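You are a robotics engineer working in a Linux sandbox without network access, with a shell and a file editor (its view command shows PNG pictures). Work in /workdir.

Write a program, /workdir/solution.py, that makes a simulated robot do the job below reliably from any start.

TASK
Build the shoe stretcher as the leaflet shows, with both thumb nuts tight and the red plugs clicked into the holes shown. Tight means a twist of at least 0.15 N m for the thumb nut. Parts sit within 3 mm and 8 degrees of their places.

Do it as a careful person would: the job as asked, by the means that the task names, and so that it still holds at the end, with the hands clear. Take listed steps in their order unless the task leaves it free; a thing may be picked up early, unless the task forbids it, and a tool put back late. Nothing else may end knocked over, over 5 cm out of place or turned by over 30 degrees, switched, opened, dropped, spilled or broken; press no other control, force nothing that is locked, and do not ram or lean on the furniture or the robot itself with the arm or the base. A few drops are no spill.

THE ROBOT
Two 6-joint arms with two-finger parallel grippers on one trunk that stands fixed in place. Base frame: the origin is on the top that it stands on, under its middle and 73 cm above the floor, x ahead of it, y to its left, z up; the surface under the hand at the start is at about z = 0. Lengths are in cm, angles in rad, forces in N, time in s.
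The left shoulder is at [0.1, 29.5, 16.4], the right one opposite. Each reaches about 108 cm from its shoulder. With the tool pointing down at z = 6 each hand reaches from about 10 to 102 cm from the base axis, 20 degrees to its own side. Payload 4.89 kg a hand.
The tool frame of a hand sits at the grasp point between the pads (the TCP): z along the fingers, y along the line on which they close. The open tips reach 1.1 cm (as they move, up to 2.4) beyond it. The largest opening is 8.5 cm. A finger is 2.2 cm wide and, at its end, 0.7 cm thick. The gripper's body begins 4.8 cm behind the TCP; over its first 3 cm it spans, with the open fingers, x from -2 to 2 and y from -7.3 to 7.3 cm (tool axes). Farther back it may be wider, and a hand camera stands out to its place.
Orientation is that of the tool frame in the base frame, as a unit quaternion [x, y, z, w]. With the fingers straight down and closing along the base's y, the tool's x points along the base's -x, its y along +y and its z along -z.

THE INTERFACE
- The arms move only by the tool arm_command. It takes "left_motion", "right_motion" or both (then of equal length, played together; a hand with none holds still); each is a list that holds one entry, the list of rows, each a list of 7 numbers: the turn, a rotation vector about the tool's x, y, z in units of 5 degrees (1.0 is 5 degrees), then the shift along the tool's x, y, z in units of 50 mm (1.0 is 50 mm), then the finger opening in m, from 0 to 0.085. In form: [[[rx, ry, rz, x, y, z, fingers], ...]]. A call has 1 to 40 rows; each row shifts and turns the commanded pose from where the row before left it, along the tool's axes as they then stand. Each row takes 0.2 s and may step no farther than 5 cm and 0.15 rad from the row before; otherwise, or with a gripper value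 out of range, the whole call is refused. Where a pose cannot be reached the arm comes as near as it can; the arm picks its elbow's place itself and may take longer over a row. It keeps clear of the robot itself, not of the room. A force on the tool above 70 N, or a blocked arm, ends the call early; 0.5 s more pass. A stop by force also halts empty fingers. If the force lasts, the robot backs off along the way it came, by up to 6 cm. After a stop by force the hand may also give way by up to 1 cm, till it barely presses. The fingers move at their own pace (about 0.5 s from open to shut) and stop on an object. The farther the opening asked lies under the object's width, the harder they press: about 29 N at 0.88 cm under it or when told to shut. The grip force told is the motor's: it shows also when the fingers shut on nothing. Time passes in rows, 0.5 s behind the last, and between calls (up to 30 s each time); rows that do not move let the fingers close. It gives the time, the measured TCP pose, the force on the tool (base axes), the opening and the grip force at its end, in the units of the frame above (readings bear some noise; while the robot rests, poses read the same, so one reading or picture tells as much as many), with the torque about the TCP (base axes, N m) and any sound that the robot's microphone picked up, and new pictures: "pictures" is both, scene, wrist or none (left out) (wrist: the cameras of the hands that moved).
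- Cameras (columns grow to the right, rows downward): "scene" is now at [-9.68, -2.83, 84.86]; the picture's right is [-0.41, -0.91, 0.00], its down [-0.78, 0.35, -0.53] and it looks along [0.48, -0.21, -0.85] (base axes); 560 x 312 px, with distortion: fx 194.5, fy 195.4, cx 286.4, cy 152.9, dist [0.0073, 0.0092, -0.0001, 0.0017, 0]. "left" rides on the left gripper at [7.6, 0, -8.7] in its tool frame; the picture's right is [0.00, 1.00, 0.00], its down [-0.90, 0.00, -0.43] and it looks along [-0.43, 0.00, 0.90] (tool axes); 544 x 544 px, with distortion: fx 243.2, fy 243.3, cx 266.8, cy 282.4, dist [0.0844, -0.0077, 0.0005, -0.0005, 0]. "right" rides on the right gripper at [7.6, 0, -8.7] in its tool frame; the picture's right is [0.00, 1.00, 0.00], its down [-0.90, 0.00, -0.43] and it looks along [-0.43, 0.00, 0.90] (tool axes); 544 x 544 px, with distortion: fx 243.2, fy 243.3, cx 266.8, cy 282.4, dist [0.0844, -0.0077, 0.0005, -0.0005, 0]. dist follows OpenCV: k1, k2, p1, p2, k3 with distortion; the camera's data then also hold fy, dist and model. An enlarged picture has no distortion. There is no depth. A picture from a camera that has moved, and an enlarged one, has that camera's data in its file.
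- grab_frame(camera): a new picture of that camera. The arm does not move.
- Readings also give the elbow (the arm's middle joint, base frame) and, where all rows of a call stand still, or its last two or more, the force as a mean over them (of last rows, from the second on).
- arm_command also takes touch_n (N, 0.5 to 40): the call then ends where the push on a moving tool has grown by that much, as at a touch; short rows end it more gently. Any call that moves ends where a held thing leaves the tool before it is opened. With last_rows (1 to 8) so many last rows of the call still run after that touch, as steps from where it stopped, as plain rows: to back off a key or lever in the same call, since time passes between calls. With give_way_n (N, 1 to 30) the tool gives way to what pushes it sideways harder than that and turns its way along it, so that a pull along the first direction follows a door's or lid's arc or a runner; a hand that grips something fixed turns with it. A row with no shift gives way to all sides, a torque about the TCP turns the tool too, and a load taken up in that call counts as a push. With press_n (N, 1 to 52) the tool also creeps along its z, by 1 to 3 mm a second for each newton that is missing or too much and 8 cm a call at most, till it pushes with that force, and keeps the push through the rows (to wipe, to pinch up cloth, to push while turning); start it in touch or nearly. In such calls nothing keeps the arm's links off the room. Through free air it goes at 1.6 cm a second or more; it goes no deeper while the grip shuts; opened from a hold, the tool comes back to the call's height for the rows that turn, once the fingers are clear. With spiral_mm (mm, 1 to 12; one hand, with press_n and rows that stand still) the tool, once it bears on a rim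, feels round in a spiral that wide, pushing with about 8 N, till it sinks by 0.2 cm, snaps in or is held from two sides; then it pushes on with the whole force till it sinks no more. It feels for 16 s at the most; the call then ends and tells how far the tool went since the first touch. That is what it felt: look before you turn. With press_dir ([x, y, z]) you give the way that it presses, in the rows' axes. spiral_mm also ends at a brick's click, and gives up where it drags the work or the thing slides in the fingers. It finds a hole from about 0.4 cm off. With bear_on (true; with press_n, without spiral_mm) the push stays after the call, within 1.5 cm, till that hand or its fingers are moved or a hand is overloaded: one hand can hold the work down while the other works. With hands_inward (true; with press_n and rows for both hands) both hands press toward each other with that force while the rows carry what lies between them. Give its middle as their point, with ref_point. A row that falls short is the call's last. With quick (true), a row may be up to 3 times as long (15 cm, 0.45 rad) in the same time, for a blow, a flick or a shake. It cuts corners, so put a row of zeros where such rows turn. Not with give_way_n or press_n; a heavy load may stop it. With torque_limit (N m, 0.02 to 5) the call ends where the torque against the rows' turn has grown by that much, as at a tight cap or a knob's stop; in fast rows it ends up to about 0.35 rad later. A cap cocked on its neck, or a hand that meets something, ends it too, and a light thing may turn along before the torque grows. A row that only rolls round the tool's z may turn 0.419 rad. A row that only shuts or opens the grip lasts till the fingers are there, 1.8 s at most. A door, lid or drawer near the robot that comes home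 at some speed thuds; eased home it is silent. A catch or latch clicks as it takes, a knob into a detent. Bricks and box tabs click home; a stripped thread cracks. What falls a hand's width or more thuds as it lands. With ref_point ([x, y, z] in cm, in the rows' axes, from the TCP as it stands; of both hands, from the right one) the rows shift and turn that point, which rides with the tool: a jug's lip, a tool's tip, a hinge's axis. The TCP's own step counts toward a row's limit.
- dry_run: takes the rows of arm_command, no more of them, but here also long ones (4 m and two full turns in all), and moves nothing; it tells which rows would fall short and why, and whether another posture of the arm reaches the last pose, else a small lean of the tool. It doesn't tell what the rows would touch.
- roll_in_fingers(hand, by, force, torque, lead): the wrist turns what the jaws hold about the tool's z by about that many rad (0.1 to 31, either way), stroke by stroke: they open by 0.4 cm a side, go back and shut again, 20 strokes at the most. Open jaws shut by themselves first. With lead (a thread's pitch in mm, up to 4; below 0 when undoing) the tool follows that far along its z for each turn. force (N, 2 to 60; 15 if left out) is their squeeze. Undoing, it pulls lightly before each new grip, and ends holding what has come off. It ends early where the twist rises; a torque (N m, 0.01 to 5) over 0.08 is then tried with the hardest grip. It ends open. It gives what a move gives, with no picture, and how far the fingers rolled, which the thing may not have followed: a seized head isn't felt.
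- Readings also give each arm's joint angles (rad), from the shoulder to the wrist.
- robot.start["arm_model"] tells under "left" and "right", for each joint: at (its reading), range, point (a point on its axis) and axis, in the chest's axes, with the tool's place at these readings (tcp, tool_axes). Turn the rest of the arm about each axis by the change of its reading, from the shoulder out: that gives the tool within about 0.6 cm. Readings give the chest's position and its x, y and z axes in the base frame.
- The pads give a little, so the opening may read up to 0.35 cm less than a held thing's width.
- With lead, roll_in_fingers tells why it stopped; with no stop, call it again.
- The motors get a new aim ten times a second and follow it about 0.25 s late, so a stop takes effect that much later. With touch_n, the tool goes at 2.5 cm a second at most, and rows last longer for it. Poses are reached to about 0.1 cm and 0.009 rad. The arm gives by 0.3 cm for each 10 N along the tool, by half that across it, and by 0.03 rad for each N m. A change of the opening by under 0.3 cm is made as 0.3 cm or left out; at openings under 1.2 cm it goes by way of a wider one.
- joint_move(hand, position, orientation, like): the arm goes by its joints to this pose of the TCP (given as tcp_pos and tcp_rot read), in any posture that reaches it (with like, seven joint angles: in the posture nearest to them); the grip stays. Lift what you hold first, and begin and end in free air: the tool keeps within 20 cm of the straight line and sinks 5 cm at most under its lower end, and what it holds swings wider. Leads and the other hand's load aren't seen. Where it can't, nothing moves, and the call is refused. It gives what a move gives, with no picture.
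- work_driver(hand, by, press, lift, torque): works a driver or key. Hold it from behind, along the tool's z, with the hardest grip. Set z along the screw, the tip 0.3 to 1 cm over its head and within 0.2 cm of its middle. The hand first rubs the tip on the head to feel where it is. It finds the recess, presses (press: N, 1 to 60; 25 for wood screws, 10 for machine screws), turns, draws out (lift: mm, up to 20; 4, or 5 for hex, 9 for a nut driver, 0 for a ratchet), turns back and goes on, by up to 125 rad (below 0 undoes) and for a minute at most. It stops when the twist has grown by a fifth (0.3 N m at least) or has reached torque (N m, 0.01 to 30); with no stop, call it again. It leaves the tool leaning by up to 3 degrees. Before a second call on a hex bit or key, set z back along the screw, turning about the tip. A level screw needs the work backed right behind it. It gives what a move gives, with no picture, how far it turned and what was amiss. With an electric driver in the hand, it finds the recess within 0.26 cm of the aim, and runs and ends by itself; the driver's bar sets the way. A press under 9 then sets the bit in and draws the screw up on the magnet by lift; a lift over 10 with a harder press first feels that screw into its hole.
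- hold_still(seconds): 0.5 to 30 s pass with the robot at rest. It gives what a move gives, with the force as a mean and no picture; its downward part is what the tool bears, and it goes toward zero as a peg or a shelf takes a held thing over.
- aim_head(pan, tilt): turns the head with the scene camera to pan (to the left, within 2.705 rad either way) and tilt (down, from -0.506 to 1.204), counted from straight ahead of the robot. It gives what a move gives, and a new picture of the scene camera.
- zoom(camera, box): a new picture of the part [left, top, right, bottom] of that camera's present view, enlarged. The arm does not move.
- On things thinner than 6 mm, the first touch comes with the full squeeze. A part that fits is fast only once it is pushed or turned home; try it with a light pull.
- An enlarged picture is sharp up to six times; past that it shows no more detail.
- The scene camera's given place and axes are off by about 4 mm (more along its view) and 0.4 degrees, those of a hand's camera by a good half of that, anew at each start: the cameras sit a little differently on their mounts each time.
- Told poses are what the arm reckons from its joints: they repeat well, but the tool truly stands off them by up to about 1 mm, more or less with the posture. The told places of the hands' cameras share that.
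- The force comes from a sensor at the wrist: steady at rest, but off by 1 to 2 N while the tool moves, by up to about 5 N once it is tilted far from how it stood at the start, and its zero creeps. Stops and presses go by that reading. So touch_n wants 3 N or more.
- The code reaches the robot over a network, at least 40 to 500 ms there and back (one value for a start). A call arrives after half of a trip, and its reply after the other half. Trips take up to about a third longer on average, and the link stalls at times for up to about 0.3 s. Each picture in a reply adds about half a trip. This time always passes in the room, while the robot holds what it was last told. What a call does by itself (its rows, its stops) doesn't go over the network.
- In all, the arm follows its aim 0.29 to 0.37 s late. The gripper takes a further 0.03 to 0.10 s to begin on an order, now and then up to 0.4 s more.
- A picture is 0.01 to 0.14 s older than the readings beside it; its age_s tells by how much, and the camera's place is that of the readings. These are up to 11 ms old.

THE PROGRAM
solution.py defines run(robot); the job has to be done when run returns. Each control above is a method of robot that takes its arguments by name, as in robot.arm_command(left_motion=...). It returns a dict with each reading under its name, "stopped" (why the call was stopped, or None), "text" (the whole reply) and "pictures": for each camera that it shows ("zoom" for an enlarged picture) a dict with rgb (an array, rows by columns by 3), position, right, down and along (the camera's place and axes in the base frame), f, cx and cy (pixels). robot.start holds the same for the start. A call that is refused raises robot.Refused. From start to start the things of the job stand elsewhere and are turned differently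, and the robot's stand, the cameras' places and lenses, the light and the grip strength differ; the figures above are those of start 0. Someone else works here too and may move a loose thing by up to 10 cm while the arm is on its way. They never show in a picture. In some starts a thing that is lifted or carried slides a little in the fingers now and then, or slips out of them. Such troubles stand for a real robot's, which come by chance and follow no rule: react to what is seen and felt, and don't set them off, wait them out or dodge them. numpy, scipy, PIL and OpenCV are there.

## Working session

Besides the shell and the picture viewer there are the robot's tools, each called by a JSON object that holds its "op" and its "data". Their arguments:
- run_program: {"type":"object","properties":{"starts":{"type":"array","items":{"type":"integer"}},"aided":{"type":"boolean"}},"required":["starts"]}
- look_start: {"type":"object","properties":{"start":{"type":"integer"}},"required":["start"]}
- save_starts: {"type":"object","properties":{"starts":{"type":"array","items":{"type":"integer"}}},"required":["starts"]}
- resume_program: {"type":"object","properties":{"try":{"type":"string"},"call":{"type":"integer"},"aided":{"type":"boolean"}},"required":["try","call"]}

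Start 0 reads:
t: 0.0
left_tcp_pos: [55.96, 3.81, 33.46]
left_tcp_rot: [0.0, 1.0, 0.0, 0.0]
left_force: [0.0, 0.0, 0.0]
left_wrist_torque: [0.0, 0.0, 0.0]
left_grip_width: 8.53
left_grasp_force: 0.1
left_joint angles: [0.438, 0.293, 0.0, 1.264, 1.557, 1.571, 0.438]
left_elbow: [16.8, 36.21, 57.1]
right_tcp_pos: [47.42, -46.33, 31.99]
right_tcp_rot: [0.0, 1.0, 0.001, 0.0]
right_force: [0.0, 0.0, 0.0]
right_wrist_torque: [0.0, 0.0, 0.0]
right_grip_width: 8.53
right_grasp_force: 0.0
right_joint angles: [-0.433, -0.232, 0.0, 1.843, 1.611, 1.569, -0.433]
right_elbow: [-2.5, -37.3, 57.79]
chest position: [0.01, -0.01, 16.38]
chest axes: [[1.0, 0.0004, 0.0], [-0.0004, 1.0, 0.0], [0.0, 0.0, 1.0]]
head pan, tilt: [-0.421, 1.018]
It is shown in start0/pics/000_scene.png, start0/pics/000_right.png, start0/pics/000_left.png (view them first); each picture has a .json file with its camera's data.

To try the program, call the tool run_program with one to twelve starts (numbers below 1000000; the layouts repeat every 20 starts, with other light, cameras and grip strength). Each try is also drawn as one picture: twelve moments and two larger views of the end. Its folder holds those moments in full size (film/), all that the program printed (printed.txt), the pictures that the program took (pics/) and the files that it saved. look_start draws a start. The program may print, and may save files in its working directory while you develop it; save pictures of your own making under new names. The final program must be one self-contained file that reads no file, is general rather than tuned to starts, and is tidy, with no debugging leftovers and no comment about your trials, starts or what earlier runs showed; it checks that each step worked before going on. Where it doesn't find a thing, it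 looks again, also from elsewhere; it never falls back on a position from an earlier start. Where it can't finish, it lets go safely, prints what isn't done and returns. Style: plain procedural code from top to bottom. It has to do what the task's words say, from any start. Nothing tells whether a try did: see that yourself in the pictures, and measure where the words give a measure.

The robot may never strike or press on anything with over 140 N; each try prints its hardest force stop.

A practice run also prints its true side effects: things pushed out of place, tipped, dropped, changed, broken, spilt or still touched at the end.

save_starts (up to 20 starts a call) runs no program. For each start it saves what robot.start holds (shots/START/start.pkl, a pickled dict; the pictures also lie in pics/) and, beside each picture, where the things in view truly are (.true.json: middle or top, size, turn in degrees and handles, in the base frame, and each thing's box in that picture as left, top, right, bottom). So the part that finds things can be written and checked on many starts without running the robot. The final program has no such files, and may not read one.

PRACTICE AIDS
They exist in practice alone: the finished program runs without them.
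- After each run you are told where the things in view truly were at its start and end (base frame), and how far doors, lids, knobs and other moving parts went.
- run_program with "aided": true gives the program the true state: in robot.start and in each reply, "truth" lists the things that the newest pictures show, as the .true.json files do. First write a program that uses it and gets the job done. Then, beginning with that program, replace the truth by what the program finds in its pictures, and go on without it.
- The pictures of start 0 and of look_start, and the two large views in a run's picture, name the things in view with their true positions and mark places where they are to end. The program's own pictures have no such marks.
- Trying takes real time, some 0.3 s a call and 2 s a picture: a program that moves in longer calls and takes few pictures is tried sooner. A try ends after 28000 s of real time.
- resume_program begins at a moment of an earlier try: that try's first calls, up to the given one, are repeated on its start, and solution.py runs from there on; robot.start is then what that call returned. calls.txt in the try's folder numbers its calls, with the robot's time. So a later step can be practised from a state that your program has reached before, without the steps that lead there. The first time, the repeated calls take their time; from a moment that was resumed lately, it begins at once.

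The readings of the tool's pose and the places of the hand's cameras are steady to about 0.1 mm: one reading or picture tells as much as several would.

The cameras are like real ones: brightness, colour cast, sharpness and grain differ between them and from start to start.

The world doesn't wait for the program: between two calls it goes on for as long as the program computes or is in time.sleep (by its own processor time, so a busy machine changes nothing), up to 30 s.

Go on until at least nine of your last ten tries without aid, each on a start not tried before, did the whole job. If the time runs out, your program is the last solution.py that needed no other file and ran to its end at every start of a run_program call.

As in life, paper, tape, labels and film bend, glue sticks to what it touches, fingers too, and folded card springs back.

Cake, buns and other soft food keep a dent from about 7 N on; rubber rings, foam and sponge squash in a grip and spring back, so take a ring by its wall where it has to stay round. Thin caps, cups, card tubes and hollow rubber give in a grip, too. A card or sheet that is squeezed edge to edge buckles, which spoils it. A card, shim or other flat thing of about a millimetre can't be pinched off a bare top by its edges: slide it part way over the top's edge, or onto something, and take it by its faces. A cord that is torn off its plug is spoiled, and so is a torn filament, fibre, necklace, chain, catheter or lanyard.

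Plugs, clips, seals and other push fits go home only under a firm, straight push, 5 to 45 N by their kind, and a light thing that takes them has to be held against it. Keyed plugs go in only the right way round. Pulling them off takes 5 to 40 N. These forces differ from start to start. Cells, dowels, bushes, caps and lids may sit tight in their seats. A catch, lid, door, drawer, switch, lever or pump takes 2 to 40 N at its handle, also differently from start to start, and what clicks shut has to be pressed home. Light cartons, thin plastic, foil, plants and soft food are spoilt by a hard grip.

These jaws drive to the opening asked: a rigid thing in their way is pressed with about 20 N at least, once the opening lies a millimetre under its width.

```bash
cd /workdir; ls -laR . | head -50; cat start0/pics/*.json; nproc; free -g; python3 -V
```

```text
.:
total 16
drwxr-xr-x  4 agent agent 4096 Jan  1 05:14 .
drwxr-xr-x 22 root  root  4096 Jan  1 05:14 ..
drwxr-xr-x  2 agent agent 4096 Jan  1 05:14 pics
drwxr-xr-x  3 agent agent 4096 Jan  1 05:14 start0

./pics:
total 8
drwxr-xr-x 2 agent agent 4096 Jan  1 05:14 .
drwxr-xr-x 4 agent agent 4096 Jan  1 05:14 ..

./start0:
total 12
drwxr-xr-x 3 agent agent 4096 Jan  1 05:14 .
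drwxr-xr-x 4 agent agent 4096 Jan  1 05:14 ..
drwxr-xr-x 2 agent agent 4096 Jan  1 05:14 pics

./start0/pics:
total 1104
drwxr-xr-x 2 agent agent   4096 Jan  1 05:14 .
drwxr-xr-x 3 agent agent   4096 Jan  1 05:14 ..
-rw-r--r-- 1 agent agent    267 Jan  1  1970 000_left.json
-rw-r--r-- 1 agent agent 441743 Jan  1  1970 000_left.png
-rw-r--r-- 1 agent agent    271 Jan  1  1970 000_right.json
-rw-r--r-- 1 agent agent 363420 Jan  1  1970 000_right.png
-rw-r--r-- 1 agent agent    272 Jan  1  1970 000_scene.json
-rw-r--r-- 1 agent agent 299277 Jan  1  1970 000_scene.png
{"position": [48.37, 3.79, 42.18], "right": [-0.0, 1.0, -0.0004], "down": [0.903, 0.0002, 0.4297], "along": [0.4297, -0.0004, -0.903], "f": 243.2, "cx": 266.8, "cy": 282.4, "fy": 243.3, "dist": [0.0844, -0.0077, 0.0005, -0.0005, 0], "model": "radial", "age_s": 0.026}{"position": [39.89, -46.38, 40.78], "right": [0.0008, 1.0, 0.0005], "down": [0.9027, -0.001, 0.4301], "along": [0.4301, 0.0002, -0.9027], "f": 243.2, "cx": 266.8, "cy": 282.4, "fy": 243.3, "dist": [0.0844, -0.0077, 0.0005, -0.0005, 0], "model": "radial", "age_s": 0.037}{"position": [-9.68, -2.83, 84.86], "right": [-0.408, -0.913, 0.0], "down": [-0.7768, 0.3471, -0.5255], "along": [0.4798, -0.2144, -0.8508], "f": 194.5, "cx": 286.4, "cy": 152.9, "fy": 195.4, "dist": [0.0073, 0.0092, -0.0001, 0.0017, 0], "model": "radial", "age_s": 0.027}2
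               total        used        free      shared  buff/cache   available
Mem:               3           0           3           0           0           3
Swap:              0           0           0
Python 3.13.15
```

View /workdir/start0/pics/000_scene.png

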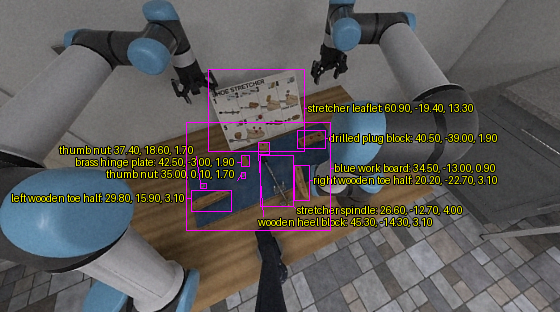

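View /workdir/start0/pics/000_right.png

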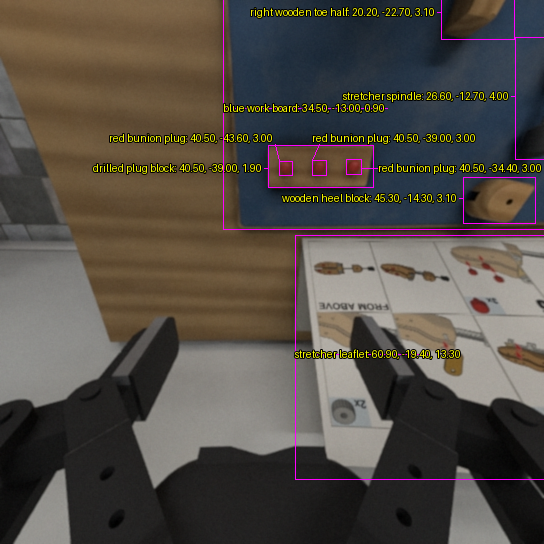

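View /workdir/start0/pics/000_left.png

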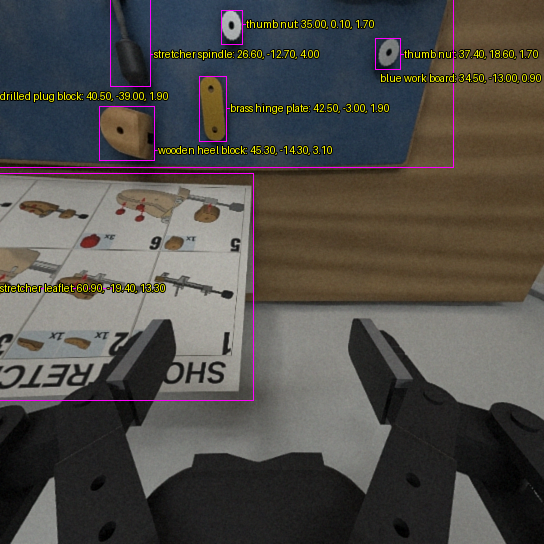

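{"op": "save_starts", "data": {"starts": [0,1,2,3,4,5,6,7,8,9,10,11,12,13,14,15,16,17,18,19]}}

```text
shots/0: start.pkl, pics/000_scene.true.json, pics/000_right.true.json, pics/000_left.true.json
shots/1: start.pkl, pics/000_scene.true.json, pics/000_right.true.json, pics/000_left.true.json
shots/2: start.pkl, pics/000_scene.true.json, pics/000_right.true.json, pics/000_left.true.json
shots/3: start.pkl, pics/000_scene.true.json, pics/000_right.true.json, pics/000_left.true.json
shots/4: start.pkl, pics/000_scene.true.json, pics/000_right.true.json, pics/000_left.true.json
shots/5: start.pkl, pics/000_scene.true.json, pics/000_right.true.json, pics/000_left.true.json
shots/6: start.pkl, pics/000_scene.true.json, pics/000_right.true.json, pics/000_left.true.json
shots/7: start.pkl, pics/000_scene.true.json, pics/000_right.true.json, pics/000_left.true.json
shots/8: start.pkl, pics/000_scene.true.json, pics/000_right.true.json, pics/000_left.true.json
shots/9: start.pkl, pics/000_scene.true.json, pics/000_right.true.json, pics/000_left.true.json
shots/10: start.pkl, pics/000_scene.true.json, pics/000_right.true.json, pics/000_left.true.json
shots/11: start.pkl, pics/000_scene.true.json, pics/000_right.true.json, pics/000_left.true.json
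shots/12: start.pkl, pics/000_scene.true.json, pics/000_right.true.json, pics/000_left.true.json
shots/13: start.pkl, pics/000_scene.true.json, pics/000_right.true.json, pics/000_left.true.json
shots/14: start.pkl, pics/000_scene.true.json, pics/000_right.true.json, pics/000_left.true.json
shots/15: start.pkl, pics/000_scene.true.json, pics/000_right.true.json, pics/000_left.true.json
shots/16: start.pkl, pics/000_scene.true.json, pics/000_right.true.json, pics/000_left.true.json
shots/17: start.pkl, pics/000_scene.true.json, pics/000_right.true.json, pics/000_left.true.json
shots/18: start.pkl, pics/000_scene.true.json, pics/000_right.true.json, pics/000_left.true.json
shots/19: start.pkl, pics/000_scene.true.json, pics/000_right.true.json, pics/000_left.true.json
```

{"op": "look_start", "data": {"start": 1}}

```text
t: 0.0
left_tcp_pos: [52.37, 29.43, 29.52]
left_tcp_rot: [0.0, 1.0, 0.0, 0.0]
left_force: [0.0, 0.0, 0.0]
left_wrist_torque: [0.0, 0.0, 0.0]
left_grip_width: 8.5
left_grasp_force: 0.0
left_joint angles: [-0.017, -0.065, 0.0, 1.766, 1.702, 1.571, -0.017]
left_elbow: [3.3, 41.31, 58.79]
right_tcp_pos: [58.46, -25.8, 33.7]
right_tcp_rot: [0.0, 1.0, 0.0, 0.0]
right_force: [0.0, 0.0, 0.0]
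right_wrist_torque: [0.0, 0.0, 0.0]
right_grip_width: 8.5
right_grasp_force: 0.1
right_joint angles: [0.052, 0.096, 0.0, 1.496, 1.59, 1.571, 0.054]
right_elbow: [10.0, -41.1, 58.69]
chest position: [-0.0, 0.01, 16.41]
chest axes: [[1.0, 0.0, 0.0], [0.0, 1.0, 0.0], [0.0, 0.0, 1.0]]
head pan, tilt: [0.34, 1.016]
pictures: runs/002_start1/pics/000_scene.png, runs/002_start1/pics/000_right.png, runs/002_start1/pics/000_left.png
```

```bash
cd /workdir; ls shots/0 shots/0/pics; cat shots/0/pics/000_scene.true.json; echo; python3 -c "
import pickle
d=pickle.load(open('shots/0/start.pkl','rb'))
for k,v in d.items():
    if k!='pictures': print(k, repr(v))
for k,v in d['pictures'].items():
    print(k,{a:(b if a!='rgb' else b.shape) for a,b in v.items()})
"; pip list 2>/dev/null
```

```text
shots/0:
pics
start.pkl

shots/0/pics:
000_left.json
000_left.png
000_left.true.json
000_right.json
000_right.png
000_right.true.json
000_scene.json
000_scene.png
000_scene.true.json
{"time_s": 0.0, "things": [{"name": "stretcher spindle", "centre": [26.6, -12.7, 4.0], "size": [27.4, 6.2, 5.9], "yaw": -176.0, "tilt": 0, "foot_top_z": [1.0, 6.9], "box": [260, 155, 293, 206]}, {"name": "left wooden toe half", "centre": [29.8, 15.9, 3.1], "size": [15.6, 3.9, 4.2], "yaw": -86.0, "tilt": 0, "foot_top_z": [1.0, 5.2], "box": [191, 190, 231, 211]}, {"name": "right wooden toe half", "centre": [20.2, -22.7, 3.1], "size": [15.6, 3.9, 4.2], "yaw": 169.0, "tilt": 0, "foot_top_z": [1.0, 5.2], "box": [294, 165, 309, 200]}, {"name": "brass hinge plate", "centre": [42.5, -3.0, 1.9], "size": [2.8, 6.6, 0.3], "yaw": -90.0, "tilt": 0, "foot_top_z": [1.7, 2.0], "box": [241, 155, 249, 166]}, {"name": "wooden heel block", "centre": [45.3, -14.3, 3.1], "size": [5.2, 5.2, 4.1], "yaw": 77.0, "tilt": 0, "foot_top_z":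 [1.0, 5.1], "box": [258, 142, 269, 154]}, {"name": "thumb nut", "centre": [35.0, 0.1, 1.7], "size": [2.3, 2.3, 1.4], "yaw": -29.0, "tilt": 0, "foot_top_z": [1.0, 2.4], "box": [241, 172, 245, 178]}, {"name": "thumb nut", "centre": [37.4, 18.6, 1.7], "size": [2.3, 2.3, 1.4], "yaw": 167.0, "tilt": 0, "foot_top_z": [1.0, 2.4], "box": [200, 183, 206, 188]}, {"name": "red bunion plug", "centre": [40.5, -34.4, 3.0], "size": [1.7, 1.7, 2.2], "yaw": -90.0, "tilt": 0, "foot_top_z": [1.9, 4.1]}, {"name": "red bunion plug", "centre": [40.5, -39.0, 3.0], "size": [1.7, 1.7, 2.2], "yaw": -90.0, "tilt": 0, "foot_top_z": [1.9, 4.1]}, {"name": "red bunion plug", "centre": [40.5, -43.6, 3.0], "size": [1.7, 1.7, 2.2], "yaw": -90.0, "tilt": 0, "foot_top_z": [1.9, 4.1]}, {"name": "drilled plug block", "centre": [40.5, -39.0, 1.9], "size": [14.0, 5.0, 1.8], "yaw": -90.0, "tilt": 0, "foot_top_z": [1.0, 2.8], "box": [297, 130, 325, 148]}, {"name": "stretcher leaflet", "centre": [60.9, -19.4, 13.3], "size": [42.0, 19.3, 26.5], "yaw": -91.0, "tilt": 0, "foot_top_z": [0.0, 26.5], "box": [208, 69, 304, 151]}, {"name": "blue work board", "centre": [34.5, -13.0, 0.9], "size": [76.0, 30.0, 1.7], "yaw": -90.0, "tilt": 0, "foot_top_z": [0.0, 1.7], "box": [186, 122, 330, 230]}]}
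stopped None
text 't: 0.0\nleft_tcp_pos: [55.96, 3.81, 33.46]\nleft_tcp_rot: [0.0, 1.0, 0.0, 0.0]\nleft_force: [0.0, 0.0, 0.0]\nleft_wrist_torque: [0.0, 0.0, 0.0]\nleft_grip_width: 8.53\nleft_grasp_force: 0.1\nleft_joint angles: [0.438, 0.293, 0.0, 1.264, 1.557, 1.571, 0.438]\nleft_elbow: [16.8, 36.21, 57.1]\nright_tcp_pos: [47.42, -46.33, 31.99]\nright_tcp_rot: [0.0, 1.0, 0.001, 0.0]\nright_force: [0.0, 0.0, 0.0]\nright_wrist_torque: [0.0, 0.0, 0.0]\nright_grip_width: 8.53\nright_grasp_force: 0.0\nright_joint angles: [-0.433, -0.232, 0.0, 1.843, 1.611, 1.569, -0.433]\nright_elbow: [-2.5, -37.3, 57.79]\nchest position: [0.01, -0.01, 16.38]\nchest axes: [[1.0, 0.0004, 0.0], [-0.0004, 1.0, 0.0], [0.0, 0.0, 1.0]]\nhead pan, tilt: [-0.421, 1.018]'
t 0.0
left_tcp_pos [55.96, 3.81, 33.46]
left_tcp_rot [0.0, 1.0, 0.0, 0.0]
left_force [0.0, 0.0, 0.0]
left_wrist_torque [0.0, 0.0, 0.0]
left_grip_width 8.53
left_grasp_force 0.1
left_joint angles [0.438, 0.293, 0.0, 1.264, 1.557, 1.571, 0.438]
left_elbow [16.8, 36.21, 57.1]
right_tcp_pos [47.42, -46.33, 31.99]
right_tcp_rot [0.0, 1.0, 0.001, 0.0]
right_force [0.0, 0.0, 0.0]
right_wrist_torque [0.0, 0.0, 0.0]
right_grip_width 8.53
right_grasp_force 0.0
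right_joint angles [-0.433, -0.232, 0.0, 1.843, 1.611, 1.569, -0.433]
right_elbow [-2.5, -37.3, 57.79]
chest position [0.01, -0.01, 16.38]
chest axes [[1.0, 0.0004, 0.0], [-0.0004, 1.0, 0.0], [0.0, 0.0, 1.0]]
head pan, tilt [-0.421, 1.018]
arm_model {'left': {'at': [0.4379, 0.29269, 0.0, 1.26379, 1.55648, 1.57027, 0.43825], 'range': [[-2.96706, 2.96706], [-1.65806, 1.95477], [0.0, 0.0], [0.03491, 2.86234], [-1.15192, 4.76475], [-2.96706, 2.96706], [-3.05433, 3.05433]], 'point': [[6.0, 42.0, 0.0], [0.15, 29.5, 0.0], [0.15, 29.5, 0.0], [16.81, 36.17, 40.7], [52.3, 19.54, 41.26], [46.92, 8.04, 41.26], [55.97, 3.8, 31.26]], 'axis': [[0.0, 0.0, -1.0], [0.4241, 0.9056, 0.0], [0.0, 0.0, 0.0], [0.4241, 0.9056, 0.0], [-0.4241, -0.9056, 0.0], [0.9056, -0.4241, 0.0], [0.0002, 0.0004, 1.0]], 'slides': [False, False, False, False, False, False, False], 'tcp': [55.97, 3.79, 17.05], 'tool_axes': [[-1.0, -0.0003, 0.0002], [-0.0003, 1.0, -0.0004], [-0.0002, -0.0004, -1.0]]}, 'right': {'at': [-0.43284, -0.23161, 0.0, 1.84254, 1.61059, 1.56975, -0.43197], 'range': [[-2.96706, 2.96706], [-1.65806, 1.95477], [0.0, 0.0], [0.03491, 2.86234], [-1.15192, 4.76475], [-2.96706, 2.96706], [-3.05433, 3.05433]], 'point': [[6.0, -42.0, 0.0], [11.79, -29.47, 0.0], [11.79, -29.47, 0.0], [-2.56, -37.27, 41.37], [32.99, -53.7, 39.8], [38.32, -42.17, 39.8], [47.4, -46.35, 29.8]], 'axis': [[0.0, 0.0, 1.0], [0.4194, 0.9078, 0.0], [0.0, 0.0, 0.0], [0.4194, 0.9078, 0.0], [-0.4194, -0.9078, 0.0], [-0.9078, 0.4194, 0.0003], [0.0002, 0.001, -1.0]], 'slides': [False, False, False, False, False, False, False], 'tcp': [47.4, -46.34, 15.59], 'tool_axes': [[-1.0, 0.0008, -0.0002], [0.0008, 1.0, 0.001], [0.0002, 0.001, -1.0]]}}
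scene {'position': array([-9.68, -2.83, 84.86]), 'right': array([-0.408, -0.913,  0.   ]), 'down': array([-0.7768,  0.3471, -0.5255]), 'along': array([ 0.4798, -0.2144, -0.8508]), 'f': 194.5, 'cx': 286.4, 'cy': 152.9, 'fy': 195.4, 'dist': array([ 0.0073,  0.0092, -0.0001,  0.0017,  0.    ]), 'model': 'radial', 'age_s': 0.027, 'rgb': (312, 560, 3)}
right {'position': array([ 39.89, -46.38,  40.78]), 'right': array([8.e-04, 1.e+00, 5.e-04]), 'down': array([ 0.9027, -0.001 ,  0.4301]), 'along': array([ 4.301e-01,  2.000e-04, -9.027e-01]), 'f': 243.2, 'cx': 266.8, 'cy': 282.4, 'fy': 243.3, 'dist': array([ 0.0844, -0.0077,  0.0005, -0.0005,  0.    ]), 'model': 'radial', 'age_s': 0.037, 'rgb': (544, 544, 3)}
left {'position': array([48.37,  3.79, 42.18]), 'right': array([-0.e+00,  1.e+00, -4.e-04]), 'down': array([9.030e-01, 2.000e-04, 4.297e-01]), 'along': array([ 4.297e-01, -4.000e-04, -9.030e-01]), 'f': 243.2, 'cx': 266.8, 'cy': 282.4, 'fy': 243.3, 'dist': array([ 0.0844, -0.0077,  0.0005, -0.0005,  0.    ]), 'model': 'radial', 'age_s': 0.026, 'rgb': (544, 544, 3)}
```

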